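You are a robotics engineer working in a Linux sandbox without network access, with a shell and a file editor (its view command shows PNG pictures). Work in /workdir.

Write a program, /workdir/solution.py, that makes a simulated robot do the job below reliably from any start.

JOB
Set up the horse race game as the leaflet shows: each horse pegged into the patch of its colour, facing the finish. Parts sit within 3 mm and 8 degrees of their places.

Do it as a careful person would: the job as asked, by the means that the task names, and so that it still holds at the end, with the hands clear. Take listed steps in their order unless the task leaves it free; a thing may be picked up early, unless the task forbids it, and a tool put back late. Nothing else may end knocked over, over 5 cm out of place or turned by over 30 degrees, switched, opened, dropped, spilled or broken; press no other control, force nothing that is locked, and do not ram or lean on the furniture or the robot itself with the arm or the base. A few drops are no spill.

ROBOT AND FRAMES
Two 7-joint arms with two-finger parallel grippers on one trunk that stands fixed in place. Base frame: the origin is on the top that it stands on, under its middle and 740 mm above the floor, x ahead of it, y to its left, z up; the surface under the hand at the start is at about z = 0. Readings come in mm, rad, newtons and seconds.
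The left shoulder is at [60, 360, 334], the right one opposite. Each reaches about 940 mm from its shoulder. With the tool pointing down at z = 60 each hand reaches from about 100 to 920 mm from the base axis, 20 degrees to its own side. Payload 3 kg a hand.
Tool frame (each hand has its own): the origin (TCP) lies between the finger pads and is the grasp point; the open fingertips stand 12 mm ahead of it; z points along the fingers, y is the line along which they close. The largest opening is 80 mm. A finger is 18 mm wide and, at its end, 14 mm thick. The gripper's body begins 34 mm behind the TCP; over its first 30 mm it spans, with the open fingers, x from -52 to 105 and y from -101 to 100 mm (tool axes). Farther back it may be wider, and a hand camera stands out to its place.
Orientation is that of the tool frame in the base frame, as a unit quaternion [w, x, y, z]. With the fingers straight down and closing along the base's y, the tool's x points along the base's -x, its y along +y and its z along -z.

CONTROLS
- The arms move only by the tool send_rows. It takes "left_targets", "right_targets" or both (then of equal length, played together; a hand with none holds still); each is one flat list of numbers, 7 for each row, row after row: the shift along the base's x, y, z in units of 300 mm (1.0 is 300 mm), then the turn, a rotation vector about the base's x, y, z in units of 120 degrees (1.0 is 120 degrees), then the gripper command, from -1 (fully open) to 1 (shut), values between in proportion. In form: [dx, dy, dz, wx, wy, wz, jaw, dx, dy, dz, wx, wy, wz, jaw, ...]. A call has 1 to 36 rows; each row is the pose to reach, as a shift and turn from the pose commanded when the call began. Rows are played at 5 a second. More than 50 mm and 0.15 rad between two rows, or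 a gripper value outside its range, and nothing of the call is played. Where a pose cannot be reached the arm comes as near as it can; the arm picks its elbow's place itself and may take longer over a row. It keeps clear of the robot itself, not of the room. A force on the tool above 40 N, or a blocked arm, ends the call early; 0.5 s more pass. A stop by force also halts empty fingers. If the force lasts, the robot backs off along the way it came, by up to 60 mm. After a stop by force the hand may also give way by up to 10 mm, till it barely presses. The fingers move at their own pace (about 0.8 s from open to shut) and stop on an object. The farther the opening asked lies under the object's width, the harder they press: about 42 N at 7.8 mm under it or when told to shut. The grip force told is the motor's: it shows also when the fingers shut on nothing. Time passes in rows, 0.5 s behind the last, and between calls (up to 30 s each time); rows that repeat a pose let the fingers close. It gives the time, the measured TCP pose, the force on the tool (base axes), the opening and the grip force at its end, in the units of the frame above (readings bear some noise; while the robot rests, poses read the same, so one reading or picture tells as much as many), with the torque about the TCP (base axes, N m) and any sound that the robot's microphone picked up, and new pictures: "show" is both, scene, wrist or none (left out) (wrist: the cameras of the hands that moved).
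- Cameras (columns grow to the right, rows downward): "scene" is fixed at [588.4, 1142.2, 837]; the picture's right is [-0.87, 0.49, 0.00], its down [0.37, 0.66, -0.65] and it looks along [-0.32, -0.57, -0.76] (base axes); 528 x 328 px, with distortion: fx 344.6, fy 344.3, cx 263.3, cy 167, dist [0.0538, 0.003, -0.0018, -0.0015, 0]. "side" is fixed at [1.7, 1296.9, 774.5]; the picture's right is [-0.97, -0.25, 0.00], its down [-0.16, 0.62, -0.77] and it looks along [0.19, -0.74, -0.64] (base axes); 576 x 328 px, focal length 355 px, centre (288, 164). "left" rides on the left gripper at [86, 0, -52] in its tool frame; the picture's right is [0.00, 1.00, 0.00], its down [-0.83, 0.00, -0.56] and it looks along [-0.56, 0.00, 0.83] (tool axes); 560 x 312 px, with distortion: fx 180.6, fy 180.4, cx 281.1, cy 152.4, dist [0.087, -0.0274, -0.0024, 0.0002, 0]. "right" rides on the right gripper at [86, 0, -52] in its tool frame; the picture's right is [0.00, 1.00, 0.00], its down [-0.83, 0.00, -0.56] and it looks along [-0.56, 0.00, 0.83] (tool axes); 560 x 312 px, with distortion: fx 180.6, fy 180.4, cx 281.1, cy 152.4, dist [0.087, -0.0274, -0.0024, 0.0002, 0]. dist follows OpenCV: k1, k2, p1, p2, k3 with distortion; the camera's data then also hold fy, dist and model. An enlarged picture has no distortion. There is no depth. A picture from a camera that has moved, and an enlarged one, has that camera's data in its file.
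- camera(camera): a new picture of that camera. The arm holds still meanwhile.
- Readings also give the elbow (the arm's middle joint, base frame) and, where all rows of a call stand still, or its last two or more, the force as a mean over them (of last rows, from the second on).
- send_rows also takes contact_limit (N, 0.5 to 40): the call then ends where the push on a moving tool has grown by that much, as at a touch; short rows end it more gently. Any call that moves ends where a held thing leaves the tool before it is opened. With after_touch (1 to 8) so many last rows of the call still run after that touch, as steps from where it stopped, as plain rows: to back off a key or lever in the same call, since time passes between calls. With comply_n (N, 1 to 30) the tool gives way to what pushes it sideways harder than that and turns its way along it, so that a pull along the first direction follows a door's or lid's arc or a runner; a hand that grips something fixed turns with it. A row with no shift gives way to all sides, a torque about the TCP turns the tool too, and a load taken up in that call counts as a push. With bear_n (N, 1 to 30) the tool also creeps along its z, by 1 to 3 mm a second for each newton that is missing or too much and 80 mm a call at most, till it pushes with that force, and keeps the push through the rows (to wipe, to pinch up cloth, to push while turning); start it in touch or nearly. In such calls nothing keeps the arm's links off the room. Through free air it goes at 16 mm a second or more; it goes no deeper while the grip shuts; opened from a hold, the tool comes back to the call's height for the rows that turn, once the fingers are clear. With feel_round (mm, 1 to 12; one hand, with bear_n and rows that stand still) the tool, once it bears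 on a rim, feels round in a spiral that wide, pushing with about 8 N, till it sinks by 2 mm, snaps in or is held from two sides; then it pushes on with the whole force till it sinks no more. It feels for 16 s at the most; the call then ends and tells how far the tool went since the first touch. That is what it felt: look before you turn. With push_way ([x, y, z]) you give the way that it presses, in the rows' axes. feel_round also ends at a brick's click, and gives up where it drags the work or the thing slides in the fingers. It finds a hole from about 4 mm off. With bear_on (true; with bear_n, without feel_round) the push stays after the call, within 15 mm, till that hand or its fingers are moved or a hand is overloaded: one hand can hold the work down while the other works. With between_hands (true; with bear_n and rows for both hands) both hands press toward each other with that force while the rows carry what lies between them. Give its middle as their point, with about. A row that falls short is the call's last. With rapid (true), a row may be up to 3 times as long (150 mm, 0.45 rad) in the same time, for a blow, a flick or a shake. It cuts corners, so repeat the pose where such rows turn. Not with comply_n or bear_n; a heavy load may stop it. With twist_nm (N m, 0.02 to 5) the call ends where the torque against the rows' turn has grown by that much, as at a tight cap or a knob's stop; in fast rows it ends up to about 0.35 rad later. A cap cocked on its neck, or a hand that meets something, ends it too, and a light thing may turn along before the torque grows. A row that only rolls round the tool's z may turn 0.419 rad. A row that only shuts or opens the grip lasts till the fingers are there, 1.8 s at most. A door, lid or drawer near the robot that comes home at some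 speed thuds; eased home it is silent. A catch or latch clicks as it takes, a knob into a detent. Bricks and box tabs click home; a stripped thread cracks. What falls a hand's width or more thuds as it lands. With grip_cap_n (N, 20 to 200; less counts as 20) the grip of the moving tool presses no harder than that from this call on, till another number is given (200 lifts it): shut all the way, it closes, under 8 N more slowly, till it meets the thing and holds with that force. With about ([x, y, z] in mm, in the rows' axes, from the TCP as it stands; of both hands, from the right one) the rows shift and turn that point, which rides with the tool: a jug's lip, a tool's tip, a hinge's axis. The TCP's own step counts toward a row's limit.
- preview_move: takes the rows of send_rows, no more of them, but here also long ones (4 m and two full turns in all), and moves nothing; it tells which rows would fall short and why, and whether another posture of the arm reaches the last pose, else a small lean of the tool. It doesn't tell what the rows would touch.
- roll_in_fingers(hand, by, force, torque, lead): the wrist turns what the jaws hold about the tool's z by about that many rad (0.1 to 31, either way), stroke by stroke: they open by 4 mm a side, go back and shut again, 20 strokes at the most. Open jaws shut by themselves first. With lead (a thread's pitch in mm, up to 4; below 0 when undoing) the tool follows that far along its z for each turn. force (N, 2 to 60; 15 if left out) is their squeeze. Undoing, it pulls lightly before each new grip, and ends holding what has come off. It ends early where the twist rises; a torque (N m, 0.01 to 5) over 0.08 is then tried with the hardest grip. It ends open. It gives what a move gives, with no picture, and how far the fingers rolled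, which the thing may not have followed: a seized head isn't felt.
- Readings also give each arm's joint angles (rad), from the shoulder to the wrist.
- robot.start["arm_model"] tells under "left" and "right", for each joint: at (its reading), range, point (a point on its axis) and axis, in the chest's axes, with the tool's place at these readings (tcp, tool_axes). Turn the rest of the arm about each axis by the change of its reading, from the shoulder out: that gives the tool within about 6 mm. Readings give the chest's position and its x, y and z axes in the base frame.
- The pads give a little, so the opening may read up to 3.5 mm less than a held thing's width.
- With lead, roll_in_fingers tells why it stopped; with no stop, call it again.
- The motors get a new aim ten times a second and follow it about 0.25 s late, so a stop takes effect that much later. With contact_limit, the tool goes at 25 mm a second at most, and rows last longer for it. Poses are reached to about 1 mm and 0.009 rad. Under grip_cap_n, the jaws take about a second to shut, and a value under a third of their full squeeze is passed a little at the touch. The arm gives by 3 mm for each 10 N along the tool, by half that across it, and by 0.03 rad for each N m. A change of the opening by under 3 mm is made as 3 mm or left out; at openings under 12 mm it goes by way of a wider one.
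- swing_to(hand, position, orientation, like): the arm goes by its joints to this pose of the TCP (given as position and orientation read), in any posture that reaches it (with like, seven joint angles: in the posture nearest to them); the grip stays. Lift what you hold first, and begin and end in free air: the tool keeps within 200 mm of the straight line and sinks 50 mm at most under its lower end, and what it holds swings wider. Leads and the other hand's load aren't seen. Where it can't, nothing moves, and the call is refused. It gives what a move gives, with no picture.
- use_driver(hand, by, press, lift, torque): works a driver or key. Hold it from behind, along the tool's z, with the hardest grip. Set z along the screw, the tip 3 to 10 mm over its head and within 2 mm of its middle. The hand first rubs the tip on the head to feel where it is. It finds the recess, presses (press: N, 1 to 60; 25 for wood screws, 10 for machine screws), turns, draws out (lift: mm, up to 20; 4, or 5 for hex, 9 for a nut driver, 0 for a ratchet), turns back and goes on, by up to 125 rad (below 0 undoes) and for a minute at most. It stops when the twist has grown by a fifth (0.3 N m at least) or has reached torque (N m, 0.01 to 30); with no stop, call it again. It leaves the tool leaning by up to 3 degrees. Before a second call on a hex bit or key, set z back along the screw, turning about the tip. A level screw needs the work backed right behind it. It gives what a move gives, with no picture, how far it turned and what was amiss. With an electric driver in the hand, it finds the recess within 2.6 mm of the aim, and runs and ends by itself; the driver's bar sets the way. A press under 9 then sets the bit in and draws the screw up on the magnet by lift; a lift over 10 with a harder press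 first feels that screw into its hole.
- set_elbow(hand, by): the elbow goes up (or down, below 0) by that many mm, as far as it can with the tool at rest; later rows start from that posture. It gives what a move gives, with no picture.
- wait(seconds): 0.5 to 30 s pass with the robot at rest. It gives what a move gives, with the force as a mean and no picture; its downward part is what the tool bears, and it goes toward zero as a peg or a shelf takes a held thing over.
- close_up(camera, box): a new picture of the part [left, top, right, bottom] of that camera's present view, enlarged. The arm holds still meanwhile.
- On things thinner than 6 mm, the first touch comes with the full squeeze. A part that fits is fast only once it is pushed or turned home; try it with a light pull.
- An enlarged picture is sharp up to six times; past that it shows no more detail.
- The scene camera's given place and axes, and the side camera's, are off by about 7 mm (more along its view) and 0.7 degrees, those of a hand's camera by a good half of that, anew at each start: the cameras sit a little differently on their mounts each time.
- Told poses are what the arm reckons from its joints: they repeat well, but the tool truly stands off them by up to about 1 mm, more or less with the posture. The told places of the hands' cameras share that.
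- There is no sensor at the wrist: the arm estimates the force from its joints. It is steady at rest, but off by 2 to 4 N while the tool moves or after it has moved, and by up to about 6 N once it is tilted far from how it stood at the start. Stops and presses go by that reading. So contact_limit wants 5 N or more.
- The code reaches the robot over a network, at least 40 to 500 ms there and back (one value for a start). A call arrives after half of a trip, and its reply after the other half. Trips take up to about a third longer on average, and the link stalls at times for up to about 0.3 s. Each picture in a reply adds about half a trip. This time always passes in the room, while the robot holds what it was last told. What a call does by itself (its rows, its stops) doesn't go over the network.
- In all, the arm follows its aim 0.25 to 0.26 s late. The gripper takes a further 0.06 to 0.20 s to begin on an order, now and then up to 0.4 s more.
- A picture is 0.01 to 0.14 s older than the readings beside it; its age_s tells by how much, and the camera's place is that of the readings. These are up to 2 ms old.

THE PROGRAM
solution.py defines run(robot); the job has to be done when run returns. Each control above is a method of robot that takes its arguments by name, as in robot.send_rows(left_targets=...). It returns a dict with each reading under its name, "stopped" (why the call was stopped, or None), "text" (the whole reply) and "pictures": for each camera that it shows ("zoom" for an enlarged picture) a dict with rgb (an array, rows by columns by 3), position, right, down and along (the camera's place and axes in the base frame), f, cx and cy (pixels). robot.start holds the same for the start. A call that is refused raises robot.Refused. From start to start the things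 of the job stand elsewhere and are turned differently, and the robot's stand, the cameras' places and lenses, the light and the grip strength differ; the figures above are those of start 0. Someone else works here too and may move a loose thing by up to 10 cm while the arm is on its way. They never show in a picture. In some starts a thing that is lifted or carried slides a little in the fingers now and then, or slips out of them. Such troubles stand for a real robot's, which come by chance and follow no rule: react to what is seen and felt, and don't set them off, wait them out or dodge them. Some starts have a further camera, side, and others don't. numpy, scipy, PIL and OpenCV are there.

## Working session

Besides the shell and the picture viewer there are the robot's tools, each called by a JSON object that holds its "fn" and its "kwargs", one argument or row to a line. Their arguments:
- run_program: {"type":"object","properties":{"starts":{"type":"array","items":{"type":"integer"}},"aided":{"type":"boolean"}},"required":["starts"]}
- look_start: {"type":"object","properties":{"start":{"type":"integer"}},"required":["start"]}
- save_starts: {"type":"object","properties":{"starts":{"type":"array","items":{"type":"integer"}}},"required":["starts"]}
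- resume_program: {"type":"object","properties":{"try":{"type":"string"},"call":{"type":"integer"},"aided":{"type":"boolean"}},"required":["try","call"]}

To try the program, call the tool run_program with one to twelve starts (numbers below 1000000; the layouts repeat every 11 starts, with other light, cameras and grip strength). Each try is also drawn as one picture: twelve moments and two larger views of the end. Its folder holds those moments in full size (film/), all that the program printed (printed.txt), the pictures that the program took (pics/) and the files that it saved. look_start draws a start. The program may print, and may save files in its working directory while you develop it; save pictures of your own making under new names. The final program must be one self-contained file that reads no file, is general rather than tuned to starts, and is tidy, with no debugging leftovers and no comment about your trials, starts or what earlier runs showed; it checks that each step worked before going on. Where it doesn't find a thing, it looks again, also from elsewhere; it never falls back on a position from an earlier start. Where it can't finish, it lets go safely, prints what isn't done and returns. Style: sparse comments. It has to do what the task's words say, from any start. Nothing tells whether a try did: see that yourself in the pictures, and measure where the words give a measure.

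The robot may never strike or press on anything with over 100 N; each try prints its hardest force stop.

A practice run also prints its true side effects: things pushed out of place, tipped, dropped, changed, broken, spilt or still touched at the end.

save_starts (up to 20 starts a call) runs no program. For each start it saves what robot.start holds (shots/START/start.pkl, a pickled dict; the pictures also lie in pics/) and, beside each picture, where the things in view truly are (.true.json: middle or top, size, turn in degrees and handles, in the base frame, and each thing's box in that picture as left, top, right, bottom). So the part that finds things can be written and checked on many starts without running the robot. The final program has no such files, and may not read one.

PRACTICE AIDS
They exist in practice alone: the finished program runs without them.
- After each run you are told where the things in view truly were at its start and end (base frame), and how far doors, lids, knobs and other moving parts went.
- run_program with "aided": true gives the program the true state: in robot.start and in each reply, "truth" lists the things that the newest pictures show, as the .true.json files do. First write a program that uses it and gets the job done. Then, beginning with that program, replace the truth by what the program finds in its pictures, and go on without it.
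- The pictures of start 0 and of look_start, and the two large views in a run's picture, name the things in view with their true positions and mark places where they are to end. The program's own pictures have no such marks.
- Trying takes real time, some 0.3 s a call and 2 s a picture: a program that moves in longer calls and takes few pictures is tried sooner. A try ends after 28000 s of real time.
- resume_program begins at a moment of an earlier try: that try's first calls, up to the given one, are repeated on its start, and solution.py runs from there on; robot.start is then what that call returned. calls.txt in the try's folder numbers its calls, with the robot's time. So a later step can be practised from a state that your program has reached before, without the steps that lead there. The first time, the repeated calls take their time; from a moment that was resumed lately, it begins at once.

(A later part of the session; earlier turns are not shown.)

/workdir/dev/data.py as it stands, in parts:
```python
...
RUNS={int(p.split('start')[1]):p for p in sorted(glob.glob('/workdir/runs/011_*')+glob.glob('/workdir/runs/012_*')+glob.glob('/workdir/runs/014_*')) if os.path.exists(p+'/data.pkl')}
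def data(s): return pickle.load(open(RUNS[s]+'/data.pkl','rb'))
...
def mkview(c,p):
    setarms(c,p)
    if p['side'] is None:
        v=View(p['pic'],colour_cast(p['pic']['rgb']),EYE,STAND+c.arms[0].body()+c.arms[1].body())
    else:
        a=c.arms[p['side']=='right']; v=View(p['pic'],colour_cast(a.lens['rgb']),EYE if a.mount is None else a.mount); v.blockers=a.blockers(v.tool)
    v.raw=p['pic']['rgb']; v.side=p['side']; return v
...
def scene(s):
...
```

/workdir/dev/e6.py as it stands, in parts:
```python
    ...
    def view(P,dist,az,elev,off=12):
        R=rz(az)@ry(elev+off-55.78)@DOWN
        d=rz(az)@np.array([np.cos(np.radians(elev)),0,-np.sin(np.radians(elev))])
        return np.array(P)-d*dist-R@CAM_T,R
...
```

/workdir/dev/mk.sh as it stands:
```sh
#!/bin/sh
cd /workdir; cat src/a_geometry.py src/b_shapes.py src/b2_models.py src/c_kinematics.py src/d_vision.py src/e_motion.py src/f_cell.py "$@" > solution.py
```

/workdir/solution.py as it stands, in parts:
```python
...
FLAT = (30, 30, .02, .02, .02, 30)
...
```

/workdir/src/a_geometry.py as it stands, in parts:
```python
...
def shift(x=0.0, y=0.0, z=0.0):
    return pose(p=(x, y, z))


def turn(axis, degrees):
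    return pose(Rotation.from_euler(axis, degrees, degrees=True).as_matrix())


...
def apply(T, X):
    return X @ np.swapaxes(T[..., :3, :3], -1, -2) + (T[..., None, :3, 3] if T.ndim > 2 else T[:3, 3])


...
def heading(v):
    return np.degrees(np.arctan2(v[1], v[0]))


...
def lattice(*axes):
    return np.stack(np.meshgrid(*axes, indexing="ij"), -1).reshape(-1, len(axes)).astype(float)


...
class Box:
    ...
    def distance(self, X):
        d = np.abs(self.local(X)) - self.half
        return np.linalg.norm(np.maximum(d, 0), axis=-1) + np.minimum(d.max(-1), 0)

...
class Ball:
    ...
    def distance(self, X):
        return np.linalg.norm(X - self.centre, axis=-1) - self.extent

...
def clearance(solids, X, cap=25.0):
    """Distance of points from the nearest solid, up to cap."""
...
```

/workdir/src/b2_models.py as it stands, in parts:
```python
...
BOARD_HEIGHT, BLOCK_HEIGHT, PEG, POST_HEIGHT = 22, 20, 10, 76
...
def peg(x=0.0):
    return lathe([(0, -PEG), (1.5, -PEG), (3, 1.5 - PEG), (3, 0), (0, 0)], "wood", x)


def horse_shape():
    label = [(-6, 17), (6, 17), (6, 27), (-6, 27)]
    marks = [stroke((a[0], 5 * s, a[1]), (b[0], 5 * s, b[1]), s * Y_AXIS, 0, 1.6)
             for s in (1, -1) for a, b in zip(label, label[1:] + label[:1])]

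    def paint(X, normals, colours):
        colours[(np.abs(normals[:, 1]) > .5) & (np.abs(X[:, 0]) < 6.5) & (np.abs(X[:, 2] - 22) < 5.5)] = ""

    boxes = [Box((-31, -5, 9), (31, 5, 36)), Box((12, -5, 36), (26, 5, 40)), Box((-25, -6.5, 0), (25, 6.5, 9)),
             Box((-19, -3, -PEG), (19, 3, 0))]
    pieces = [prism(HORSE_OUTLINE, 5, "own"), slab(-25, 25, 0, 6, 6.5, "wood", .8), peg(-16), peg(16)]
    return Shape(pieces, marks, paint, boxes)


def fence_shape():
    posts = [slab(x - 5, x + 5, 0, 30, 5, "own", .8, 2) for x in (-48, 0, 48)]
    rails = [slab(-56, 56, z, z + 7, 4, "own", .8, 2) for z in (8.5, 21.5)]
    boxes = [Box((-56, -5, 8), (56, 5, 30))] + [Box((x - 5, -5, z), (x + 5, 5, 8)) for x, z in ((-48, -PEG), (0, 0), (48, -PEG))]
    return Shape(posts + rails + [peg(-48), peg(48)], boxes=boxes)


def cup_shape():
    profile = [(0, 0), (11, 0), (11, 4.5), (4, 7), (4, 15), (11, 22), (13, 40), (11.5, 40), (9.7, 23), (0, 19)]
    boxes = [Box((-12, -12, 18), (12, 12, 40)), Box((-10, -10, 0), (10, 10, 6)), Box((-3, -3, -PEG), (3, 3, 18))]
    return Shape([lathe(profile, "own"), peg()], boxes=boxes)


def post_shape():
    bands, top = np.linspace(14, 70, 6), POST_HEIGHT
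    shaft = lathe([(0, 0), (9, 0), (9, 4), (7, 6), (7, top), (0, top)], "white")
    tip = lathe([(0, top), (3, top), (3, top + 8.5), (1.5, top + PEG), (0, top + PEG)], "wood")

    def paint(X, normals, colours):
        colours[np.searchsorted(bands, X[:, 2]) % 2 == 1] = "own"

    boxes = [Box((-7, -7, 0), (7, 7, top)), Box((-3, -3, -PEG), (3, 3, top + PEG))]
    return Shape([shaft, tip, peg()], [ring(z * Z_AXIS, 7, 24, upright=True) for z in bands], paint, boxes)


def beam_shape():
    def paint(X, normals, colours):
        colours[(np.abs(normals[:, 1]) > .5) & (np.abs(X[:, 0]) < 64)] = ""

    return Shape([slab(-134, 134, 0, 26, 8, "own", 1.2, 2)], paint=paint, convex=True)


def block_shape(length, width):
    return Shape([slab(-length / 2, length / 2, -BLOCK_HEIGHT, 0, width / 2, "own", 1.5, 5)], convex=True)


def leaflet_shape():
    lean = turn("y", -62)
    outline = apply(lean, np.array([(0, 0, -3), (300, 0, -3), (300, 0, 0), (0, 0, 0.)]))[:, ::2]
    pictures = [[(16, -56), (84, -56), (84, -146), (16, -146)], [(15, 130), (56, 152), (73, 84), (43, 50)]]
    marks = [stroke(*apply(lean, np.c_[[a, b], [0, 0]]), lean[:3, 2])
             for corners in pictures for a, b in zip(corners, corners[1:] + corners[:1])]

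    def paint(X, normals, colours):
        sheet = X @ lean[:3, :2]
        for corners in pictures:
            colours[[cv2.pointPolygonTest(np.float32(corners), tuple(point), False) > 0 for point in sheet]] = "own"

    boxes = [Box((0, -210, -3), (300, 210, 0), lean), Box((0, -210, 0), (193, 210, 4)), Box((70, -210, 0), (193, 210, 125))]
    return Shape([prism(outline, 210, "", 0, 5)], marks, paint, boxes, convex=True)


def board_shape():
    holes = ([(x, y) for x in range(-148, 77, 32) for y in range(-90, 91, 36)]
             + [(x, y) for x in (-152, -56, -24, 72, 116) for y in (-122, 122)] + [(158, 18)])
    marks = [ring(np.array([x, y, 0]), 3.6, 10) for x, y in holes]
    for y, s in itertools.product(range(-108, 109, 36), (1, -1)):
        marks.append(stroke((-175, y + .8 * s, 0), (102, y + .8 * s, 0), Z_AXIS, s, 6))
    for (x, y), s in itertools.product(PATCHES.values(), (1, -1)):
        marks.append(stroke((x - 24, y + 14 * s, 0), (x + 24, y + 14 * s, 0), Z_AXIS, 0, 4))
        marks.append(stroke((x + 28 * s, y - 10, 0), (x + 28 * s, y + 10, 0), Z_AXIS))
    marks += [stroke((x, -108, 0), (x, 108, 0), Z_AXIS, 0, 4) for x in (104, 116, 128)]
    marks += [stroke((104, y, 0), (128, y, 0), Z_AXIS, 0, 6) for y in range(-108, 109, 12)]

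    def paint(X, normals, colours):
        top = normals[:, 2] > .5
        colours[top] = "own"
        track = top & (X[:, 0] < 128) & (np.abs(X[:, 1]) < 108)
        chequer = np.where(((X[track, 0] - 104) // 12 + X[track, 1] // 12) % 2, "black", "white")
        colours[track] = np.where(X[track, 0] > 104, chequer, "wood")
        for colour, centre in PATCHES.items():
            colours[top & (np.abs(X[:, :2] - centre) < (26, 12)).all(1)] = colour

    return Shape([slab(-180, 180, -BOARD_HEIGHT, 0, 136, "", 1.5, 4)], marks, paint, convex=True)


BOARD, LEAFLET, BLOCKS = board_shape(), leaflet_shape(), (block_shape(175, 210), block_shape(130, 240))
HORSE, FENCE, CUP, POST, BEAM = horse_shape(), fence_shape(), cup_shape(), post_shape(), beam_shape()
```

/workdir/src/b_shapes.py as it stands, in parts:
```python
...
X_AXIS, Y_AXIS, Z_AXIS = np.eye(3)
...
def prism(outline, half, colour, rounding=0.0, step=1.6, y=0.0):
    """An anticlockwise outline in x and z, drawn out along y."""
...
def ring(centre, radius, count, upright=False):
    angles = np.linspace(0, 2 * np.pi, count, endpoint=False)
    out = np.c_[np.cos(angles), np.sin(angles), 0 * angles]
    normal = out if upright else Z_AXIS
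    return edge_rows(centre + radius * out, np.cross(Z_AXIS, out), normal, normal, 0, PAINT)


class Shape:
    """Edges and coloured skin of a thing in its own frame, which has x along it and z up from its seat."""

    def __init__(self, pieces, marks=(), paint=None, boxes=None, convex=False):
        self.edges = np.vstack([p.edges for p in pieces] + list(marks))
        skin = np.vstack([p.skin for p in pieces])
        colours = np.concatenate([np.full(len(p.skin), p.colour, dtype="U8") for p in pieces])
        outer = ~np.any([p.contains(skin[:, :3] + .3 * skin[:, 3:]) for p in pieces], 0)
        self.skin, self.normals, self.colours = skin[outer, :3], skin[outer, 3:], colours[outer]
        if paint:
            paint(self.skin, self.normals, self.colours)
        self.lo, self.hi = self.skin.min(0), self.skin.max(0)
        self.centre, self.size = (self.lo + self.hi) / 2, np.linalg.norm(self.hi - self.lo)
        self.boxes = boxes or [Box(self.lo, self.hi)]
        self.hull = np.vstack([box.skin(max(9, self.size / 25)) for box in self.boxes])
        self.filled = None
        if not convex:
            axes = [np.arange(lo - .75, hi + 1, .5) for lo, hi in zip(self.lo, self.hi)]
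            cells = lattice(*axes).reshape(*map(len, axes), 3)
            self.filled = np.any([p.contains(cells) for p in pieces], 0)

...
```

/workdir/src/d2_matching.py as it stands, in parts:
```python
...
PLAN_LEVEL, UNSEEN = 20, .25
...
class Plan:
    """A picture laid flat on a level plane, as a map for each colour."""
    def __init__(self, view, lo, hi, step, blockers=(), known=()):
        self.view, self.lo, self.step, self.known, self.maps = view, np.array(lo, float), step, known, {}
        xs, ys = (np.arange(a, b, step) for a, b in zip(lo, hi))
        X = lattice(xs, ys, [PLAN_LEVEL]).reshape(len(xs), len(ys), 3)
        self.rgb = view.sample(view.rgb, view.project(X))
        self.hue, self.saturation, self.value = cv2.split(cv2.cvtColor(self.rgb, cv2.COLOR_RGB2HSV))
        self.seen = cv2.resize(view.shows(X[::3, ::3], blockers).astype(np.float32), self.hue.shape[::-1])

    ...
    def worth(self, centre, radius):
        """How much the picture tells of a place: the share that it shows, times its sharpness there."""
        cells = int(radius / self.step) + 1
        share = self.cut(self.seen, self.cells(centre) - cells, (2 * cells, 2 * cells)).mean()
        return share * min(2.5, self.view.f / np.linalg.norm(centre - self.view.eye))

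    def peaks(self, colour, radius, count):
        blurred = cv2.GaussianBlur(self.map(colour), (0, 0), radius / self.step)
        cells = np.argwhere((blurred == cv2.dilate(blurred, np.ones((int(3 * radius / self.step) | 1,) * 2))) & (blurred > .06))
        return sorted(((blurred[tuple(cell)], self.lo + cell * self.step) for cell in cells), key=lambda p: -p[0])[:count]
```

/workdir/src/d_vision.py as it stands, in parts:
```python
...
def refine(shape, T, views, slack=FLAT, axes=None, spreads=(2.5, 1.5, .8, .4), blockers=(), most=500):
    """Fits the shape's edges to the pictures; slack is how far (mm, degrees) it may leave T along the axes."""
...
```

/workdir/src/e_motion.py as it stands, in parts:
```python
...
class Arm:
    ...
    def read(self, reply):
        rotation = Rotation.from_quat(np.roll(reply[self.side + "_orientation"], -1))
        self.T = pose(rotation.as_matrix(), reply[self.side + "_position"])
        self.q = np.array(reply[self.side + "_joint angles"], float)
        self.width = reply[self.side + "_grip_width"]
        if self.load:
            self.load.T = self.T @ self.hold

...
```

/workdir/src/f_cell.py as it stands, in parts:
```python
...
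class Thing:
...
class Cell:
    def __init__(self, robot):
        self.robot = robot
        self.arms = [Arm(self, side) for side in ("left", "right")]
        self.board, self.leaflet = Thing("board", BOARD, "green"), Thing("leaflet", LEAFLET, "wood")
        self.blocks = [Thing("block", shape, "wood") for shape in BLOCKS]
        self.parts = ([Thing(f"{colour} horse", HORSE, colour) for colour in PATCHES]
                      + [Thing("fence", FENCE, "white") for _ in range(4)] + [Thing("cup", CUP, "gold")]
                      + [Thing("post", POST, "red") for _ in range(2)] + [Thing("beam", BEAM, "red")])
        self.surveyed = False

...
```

View /workdir/dev/g.png

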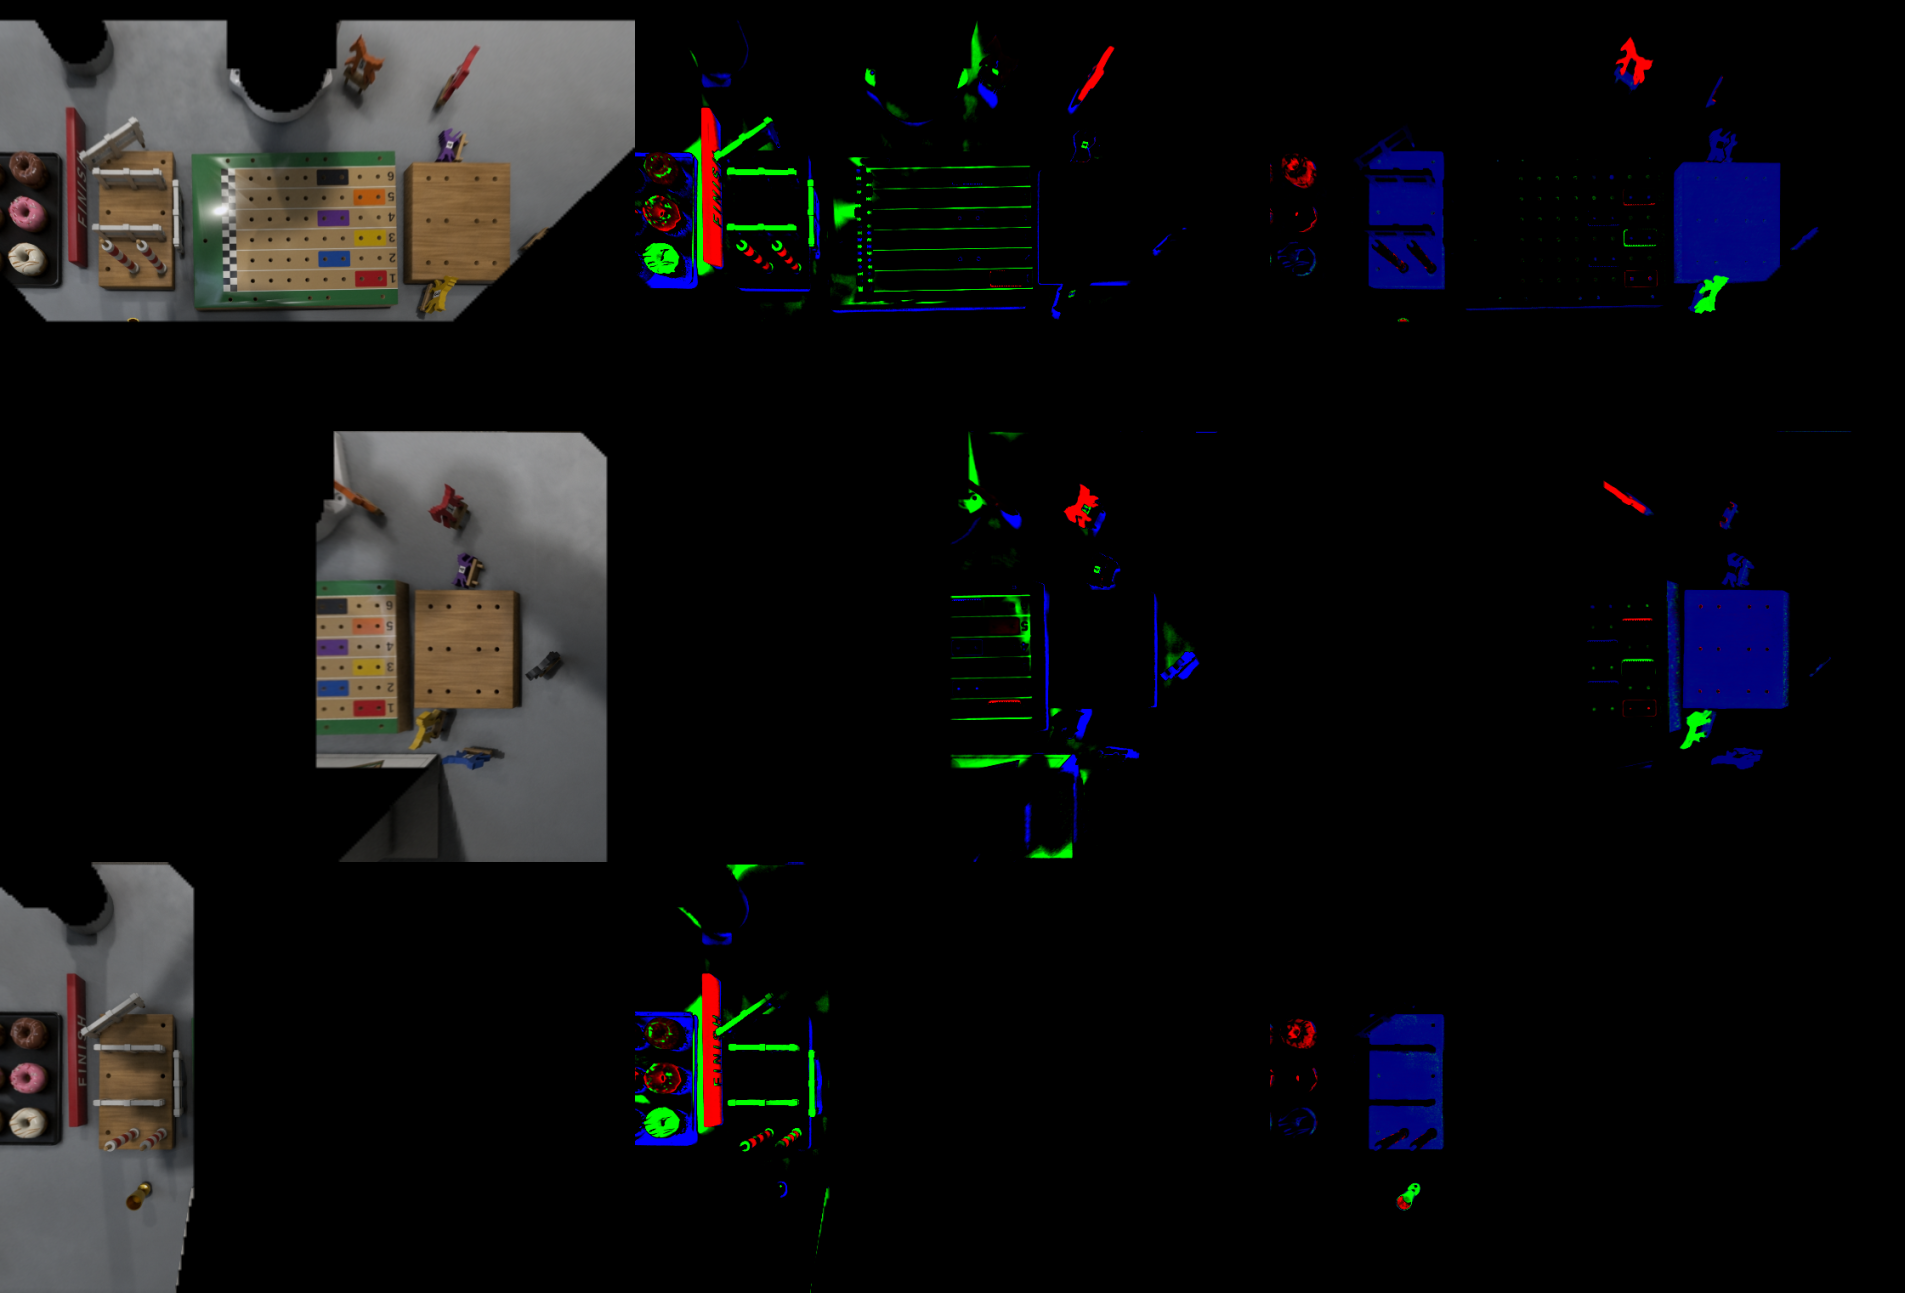

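```bash
cd /workdir && python3 - <<'E'
p='src/b_shapes.py'; s=open(p).read()
s=s.replace("def __init__(self, pieces, marks=(), paint=None, boxes=None, convex=False):\n","def __init__(self, pieces, stances, marks=(), paint=None, boxes=None, convex=False):\n        self.stances = stances\n")
s=s.replace('''    """Edges and coloured skin of a thing in its own frame, which has x along it and z up from its seat."""''','''    """Edges and coloured skin of a thing in its own frame, which has x along it and z up from its seat.

    Stances are the tilts at which it can rest, each with the turn after which it looks the same again.
    """''')
open(p,'w').write(s)
p='src/b2_models.py'; s=open(p).read()
s=s.replace("Shape(pieces, marks, paint, boxes)","Shape(pieces, {0: 360, 93: 360, -93: 360}, marks, paint, boxes)")
s=s.replace("[peg(-48), peg(48)], boxes=boxes)","[peg(-48), peg(48)], {0: 180, 90: 360, 180: 180}, boxes=boxes)")
s=s.replace('peg()], boxes=boxes)','peg()], {0: 0, 87: 360, 180: 0}, boxes=boxes)')
s=s.replace('''    return Shape([shaft, tip, peg()], [ring(z * Z_AXIS, 7, 24, upright=True) for z in bands], paint, boxes)''','''    marks = [ring(z * Z_AXIS, 7, 24, upright=True) for z in bands]
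    return Shape([shaft, tip, peg()], {0: 0, 91.6: 360}, marks, paint, boxes)''')
s=s.replace("np.linspace(14, 70, 6)","np.linspace(14.6, 70.6, 6)")
s=s.replace('"own", 1.2, 2)], paint=paint','"own", 1.2, 2)], {0: 180, 90: 180}, paint=paint')
s=s.replace('"own", 1.5, 5)], convex','"own", 1.5, 4)], {0: 180}, convex')
s=s.replace("[(0, 0, -3), (300, 0, -3), (300, 0, 0), (0, 0, 0.)]","[(0, 0, -3), (100, 0, -3), (100, 0, 0), (0, 0, 0.)]")
s=s.replace('def leaflet_shape():\n','def leaflet_shape():\n    """The lowest strip of the sheet with its two pictures; the boxes take in the whole stand."""\n')
s=s.replace('Shape([prism(outline, 210, "", 0, 5)], marks','Shape([prism(outline, 210, "", 0, 4)], {0: 360}, marks')
s=s.replace('colours[top] = "own"','colours[top] = "green"').replace('chequer, "wood")','chequer, "own")').replace('1.5, 4)], marks, paint','1.5, 4)], {0: 360}, marks, paint')
open(p,'w').write(s)
p='src/f_cell.py'; s=open(p).read()
s=s.replace('Thing("board", BOARD, "green")','Thing("board", BOARD, "wood")')
open(p,'w').write(s)
E
cat > src/g_finding.py <<'E'


Find = namedtuple("Find", "score T edges colours")


def resting_poses(shape, floors):
    """The ways in which a shape may rest on floors at these heights, with its middle over the origin."""
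    poses = []
    for tilt, period in shape.stances.items():
        T = turn("x", tilt) @ shift(*-shape.centre)
        T = shift(z=-apply(T, shape.skin)[:, 2].min()) @ T
        heights = floors + [floor - PEG for floor in floors if floor and not tilt and shape is not BEAM]
        count = max(1, round(period / min(15, 3 + 700 / shape.size)))
        poses += [shift(z=z) @ turn("z", period * k / count) @ T for z in heights for k in range(count)]
    return poses


def telling(plans, shape, centre, count):
    """The plans that tell most about a place, with their weights."""
    ranked = sorted(((plan.worth(centre, shape.size / 3), plan) for plan in plans), key=lambda pair: -pair[0])
    used = [pair for pair in ranked[:count] if pair[0] > .3 * ranked[0][0]]
    return [(worth / sum(worth for worth, _ in used), plan) for worth, plan in used]


def is_borne(shape, T, floors):
    """Whether a thing at T rests on the table or on one of the floors, without being sunk into one."""
    X = apply(T, shape.hull)
    gap = clearance(floors, X)
    return gap[shape.hull[:, 2] > -.5].min() > -3.5 and (X[:, 2].min() < 3 or gap[X[:, 2] < X[:, 2].min() + 1].min() < 1.5)


def match(thing, plans, eye, spot, floors):
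    """Poses at which the thing's colours fit round a spot seen from eye, the best first."""
    shape, step, centre = thing.shape, plans[0].step, np.append(spot, PLAN_LEVEL)
    used, reach, found = telling(plans, shape, centre, 2), int(.4 * shape.size / step), []
    heights = {round(box.centre[2] + box.extent[2]) for box in floors if box.distance(centre) < .6 * shape.size}
    for T in resting_poses(shape, [0] + sorted(heights)[-1:]) if used else ():
        rise = (apply(T, shape.centre)[2] - PLAN_LEVEL) / (eye[2] - PLAN_LEVEL)
        T = shift(*spot + (eye[:2] - spot) * rise) @ T
        scores = sum(weight * plan.scores(thing, T, reach) for weight, plan in used)
        best = np.array(np.unravel_index(scores.argmax(), scores.shape))
        found.append((scores.max(), shift(*(best - reach) * step) @ T))
    found.sort(key=lambda pair: -pair[0])
    return [pair for pair in found[:40] if not floors or is_borne(shape, pair[1], floors)]


def judge(thing, T, plans, blockers, slack=FLAT):
    """Fits the thing to the pictures from T on, and tells how well its edges and colours are borne out."""
    step = plans[0].step
    used = telling(plans, thing.shape, apply(T, thing.shape.centre), 3)
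    spreads = [spread for spread in (8, 5, 3, 2, 1.2, .7, .4) if spread <= 2 * step]
    T, edges = refine(thing.shape, T, [plan.view for _, plan in used], slack, None, spreads, blockers, 300)
    colours = sum(weight * plan.scores(thing, T, 1).max() for weight, plan in used)
    return Find(edges + .5 * colours, T, edges, colours)


def search(thing, plans, floors=(), blockers=(), spots=6, within=lambda spot: True):
    """Where the thing may be, the likeliest place first."""
    shape, tried, rough = thing.shape, [], []
    peaks = [(*peak, plan.view.eye) for plan in plans for peak in plan.peaks(thing.colour, max(7, shape.size / 8))]
    peaks.sort(key=lambda peak: -peak[0])
    for _, spot, eye in peaks:
        if len(tried) < spots and within(spot) and all(np.linalg.norm(spot - other) > .25 * shape.size for other in tried):
            tried.append(spot)
            rough += match(thing, plans, eye, spot, floors)[:10]
    rough.sort(key=lambda pair: -pair[0])
    corners, starts = lattice(*zip(shape.lo, shape.hi)), []
    for score, T in rough:
        gaps = [np.abs(apply(T, corners) - apply(other, corners)).max() for other in starts]
        if score > .45 * rough[0][0] and min(gaps, default=99) > 8 and np.less(gaps, 1.2 * shape.size).sum() < 5:
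            starts.append(T)
    return sorted((judge(thing, T, plans, blockers) for T in starts[:4 * spots]), key=lambda find: -find.score)
E
sed -i 's/def peaks(self, colour, radius, count):/def peaks(self, colour, radius):/; s/        return sorted(((blurred\[tuple(cell)\], self.lo + cell \* self.step) for cell in cells), key=lambda p: -p\[0\])\[:count\]/        return [(blurred[tuple(cell)], self.lo + cell * self.step) for cell in cells]/' src/d2_matching.py
cat > dev/m2.py <<'E'
MORE=('d2_matching','g_finding')
exec(open('/workdir/dev/data.py').read())
def err(th,T,t): return (apply(T,th.shape.centre)[:2]-t['centre'][:2]).round(0), round((heading(T[:3,0])-t['yaw']+180)%360-180,1)
for s in sorted(RUNS):
    d,c,tr,V=scene(s); B=c.board.T; y=B[1,3]; get=lambda n:[t for t in tr if n in t['name']][0]
    t0=time.time(); F=[mkview(c,p) for p in d['fixed']]; o=[]
    for v in F:
        f=search(c.board,[Plan(v,(0,-900),(750,900),4)],spots=4); o.append((f[0][2].round(2),f[0][3].round(2),err(c.board,f[0].T,get('board')),[round(x.score,2) for x in f[1:3]]) if f else None)
    print(s,'board',*o,round(time.time()-t0,1)); t0=time.time()
    P=[Plan(v,(-60,y-520),(720,y+600),4,[],[c.board]) for v in V]
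    for th,n in((c.leaflet,'leaflet'),(c.blocks[0],'horse block'),(c.blocks[1],'fence block')):
        f=search(th,P,spots=4,within=(lambda p:p[0]>B[0,3]+136) if n=='leaflet' else lambda p:True)
        if n=='leaflet': t=get(n); print('   ',n,f and (f[0][2].round(2),f[0][3].round(2),(apply(f[0].T,np.array([96.5,0,0]))[:2]-t['centre'][:2]).round(),round(heading(f[0].T[:3,0])-t['yaw']-90,1),[round(x.score,2) for x in f[1:4]]),round(time.time()-t0,1))
        else: print('   ',n,f[0][2].round(2),f[0][3].round(2),err(th,f[0].T,get(n)),[round(x.score,2) for x in f if np.linalg.norm(x.T-f[0].T)>10][:3],round(time.time()-t0,1))
E
python3 dev/m2.py 2>&1 | sed 's/np.float[0-9]*//g; s/array//g'
```

```text
0 board ((0.59), (0.62), (([15., -8.]), (0.8)), [(0.89), (0.89)]) ((0.56), (0.6), (([ -1., -13.]), (0.4)), [(0.86), (0.86)]) 11.8
    leaflet ((0.13), (0.61), ([ -81., -218.]), (-35.9), [(0.43), (0.41), (0.4)]) 2.0
    horse block 0.7 0.87 (([0., 1.]), (-179.8)) [(0.67), (0.67), (0.67)] 3.5
    fence block 0.51 0.83 (([ 1., -0.]), (-179.9)) [(0.62), (0.62), (0.62)] 5.0
1 board ((0.64), (0.64), (([-4., -3.]), (-0.4)), [(0.96), (0.96)]) ((0.64), (0.7), (([ 0., -8.]), (0.1)), [(0.98), (0.98)]) 12.8
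    leaflet ((0.13), (0.54), ([-291.,  176.]), (176.2), [(0.38), (0.37), (0.34)]) 1.7
    horse block 0.61 0.93 (([ 0., -0.]), (-180.0)) [(0.64), (0.64), (0.46)] 2.9
    fence block 0.58 0.76 (([ 0., -0.]), (179.5)) [(0.71), (0.71), (0.71)] 4.2
2 board ((0.65), (0.74), (([ 3., -1.]), (0.7)), [(1.02), (1.02)]) ((0.55), (0.7), (([ 8., 10.]), (0.0)), [(0.9), (0.9)]) 11.4
    leaflet ((0.14), (0.5), ([ -69., -236.]), (-34.4), [(0.37), (0.33), (0.32)]) 1.7
    horse block 0.64 0.97 (([1., 0.]), (-179.9)) [(0.72), (0.51), (0.44)] 3.0
    fence block 0.55 0.73 (([1., 0.]), (179.7)) [(0.74), (0.65), (0.65)] 4.3
3 board ((0.63), (0.7), (([ 6., -1.]), (-0.3)), [(0.98), (0.98)]) ((0.59), (0.54), (([-1., 11.]), (-0.1)), [(0.86), (0.86)]) 12.4
    leaflet ((0.12), (0.56), ([-118., -246.]), (-53.9), [(0.38), (0.38), (0.37)]) 2.3
    horse block 0.62 0.84 (([ 1., -0.]), (180.0)) [(0.69), (0.62), (0.62)] 4.0
    fence block 0.57 0.8 (([-0., -0.]), (-180.0)) [(0.62), (0.62), (0.62)] 5.5
4 board ((0.66), (0.65), (([-17.,  14.]), (-0.3)), [(0.99), (0.99)]) ((0.65), (0.68), (([4., 6.]), (0.1)), [(0.99), (0.99)]) 12.3
    leaflet ((0.12), (0.57), ([-133., -242.]), (-54.3), [(0.39), (0.38), (0.36)]) 2.2
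    horse block 0.57 0.78 (([-0., -1.]), (179.8)) [(0.7), (0.7), (0.62)] 3.8
    fence block 0.62 0.72 (([ 0., -1.]), (179.7)) [(0.52), (0.52), (0.51)] 5.4
5 board ((0.55), (0.74), (([-10.,   4.]), (0.6)), [(0.92), (0.92)]) ((0.46), (0.59), (([22., 12.]), (0.1)), [(0.75), (0.75)]) 12.8
    leaflet ((0.17), (0.45), ([-159., -342.]), (-95.1), [(0.34), (0.34), (0.33)]) 0.9
    horse block 0.36 0.93 (([3., 0.]), (179.8)) [(0.55), (0.5), (0.5)] 2.3
    fence block 0.49 0.73 (([2., 1.]), (179.6)) [(0.61), (0.51), (0.51)] 3.8
6 board ((0.64), (0.73), (([-9., -2.]), (-0.9)), [(1.01), (1.01)]) ((0.66), (0.42), (([ 3., 13.]), (-0.4)), [(0.86), (0.86)]) 12.5
    leaflet ((0.15), (0.44), ([-243.,   69.]), (-177.7), [(0.36), (0.36), (0.35)]) 1.4
    horse block 0.53 0.84 (([-1.,  1.]), (179.9)) [(0.48), (0.48), (0.48)] 2.9
    fence block 0.66 0.74 (([-2., -1.]), (-179.7)) [(0.62), (0.62), (0.62)] 4.4
7 board ((0.53), (0.71), (([ 1., -8.]), (-0.7)), [(0.88), (0.88)]) ((0.62), (0.76), (([-7., -6.]), (-0.1)), [(1.0), (1.0)]) 12.3
    leaflet ((0.1), (0.46), ([-237.,  214.]), (-87.5), [(0.32), (0.32), (0.31)]) 1.0
    horse block 0.6 0.92 (([-1., -1.]), (-179.8)) [(0.74), (0.74), (0.66)] 2.4
    fence block 0.61 0.73 (([ 0., -2.]), (-179.4)) [(0.69), (0.69), (0.56)] 3.8
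8 board ((0.44), (0.65), (([ -6., -14.]), (1.1)), [(0.77), (0.77)]) ((0.49), (0.4), (([15.,  3.]), (-0.1)), [(0.69), (0.68)]) 11.4
    leaflet ((0.27), (0.29), ([-158.,   28.]), (172.3), [(0.4), (0.39), (0.39)]) 2.0
    horse block 0.63 0.87 (([-0., -0.]), (180.0)) [(0.67), (0.67), (0.67)] 3.6
    fence block 0.67 0.75 (([-0., -0.]), (179.9)) [(0.71), (0.71), (0.71)] 5.1
9 board ((0.59), (0.65), (([-4., -8.]), (0.6)), [(0.92), (0.92)]) ((0.61), (0.66), (([0., 7.]), (0.3)), [(0.94), (0.94)]) 12.8
    leaflet ((0.15), (0.53), ([-202.,  127.]), (-135.6), [(0.39), (0.38), (0.38)]) 1.8
    horse block 0.66 0.88 (([0., 1.]), (-180.0)) [(0.46), (0.43), (0.42)] 3.2
    fence block 0.37 0.73 (([-1.,  3.]), (179.8)) [(0.6), (0.6), (0.6)] 4.7
10 board ((0.63), (0.66), (([-13.,  -0.]), (-0.1)), [(0.96), (0.96)]) ((0.73), (0.78), (([-2.,  8.]), (-0.4)), [(1.12), (1.12)]) 13.0
    leaflet ((0.12), (0.43), ([ -87., -225.]), (-37.9), [(0.33), (0.32), (0.31)]) 1.6
    horse block 0.67 0.9 (([-1., -1.]), (-179.9)) [(0.83), (0.48), (0.47)] 3.0
    fence block 0.62 0.82 (([-0., -1.]), (-179.8)) [(0.69), (0.69), (0.69)] 4.4
11 board ((0.59), (0.59), (([ 3., -0.]), (-0.1)), [(0.89), (0.89)]) ((0.64), (0.74), (([6., 8.]), (0.4)), [(1.01), (1.01)]) 13.2
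    leaflet ((0.12), (0.61), ([ -80., -225.]), (-36.7), [(0.42), (0.37), (0.36)]) 1.9
    horse block 0.59 0.86 (([ 1., -0.]), (179.8)) [(0.65), (0.65), (0.55)] 3.5
    fence block 0.5 0.83 (([-0., -1.]), (179.8)) [(0.55), (0.55), (0.54)] 5.1
19 board ((0.43), (0.67), (([-17.,  27.]), (0.7)), [(0.76), (0.76)]) ((0.48), (0.58), (([ 7., -3.]), (0.3)), [(0.77), (0.77)]) 12.9
    leaflet ((0.13), (0.52), ([-127., -233.]), (-49.3), [(0.38), (0.38), (0.37)]) 2.2
    horse block 0.51 0.85 (([1., 0.]), (-179.5)) [(0.59), (0.59), (0.59)] 3.7
    fence block 0.54 0.75 (([ 1., -1.]), (-179.6)) [(0.59), (0.59), (0.59)] 5.1
30 board ((0.52), (0.67), (([15., 11.]), (0.9)), [(0.85), (0.85)]) ((0.48), (0.46), (([-9., -1.]), (0.4)), [(0.71), (0.71)]) 13.8
    leaflet ((0.18), (0.44), ([-202., -165.]), (154.1), [(0.4), (0.39), (0.39)]) 1.9
    horse block 0.52 0.86 (([-0.,  0.]), (179.9)) [(0.53), (0.52), (0.52)] 3.5
    fence block 0.47 0.83 (([ 0., -0.]), (179.9)) [(0.66), (0.66), (0.56)] 4.9
```

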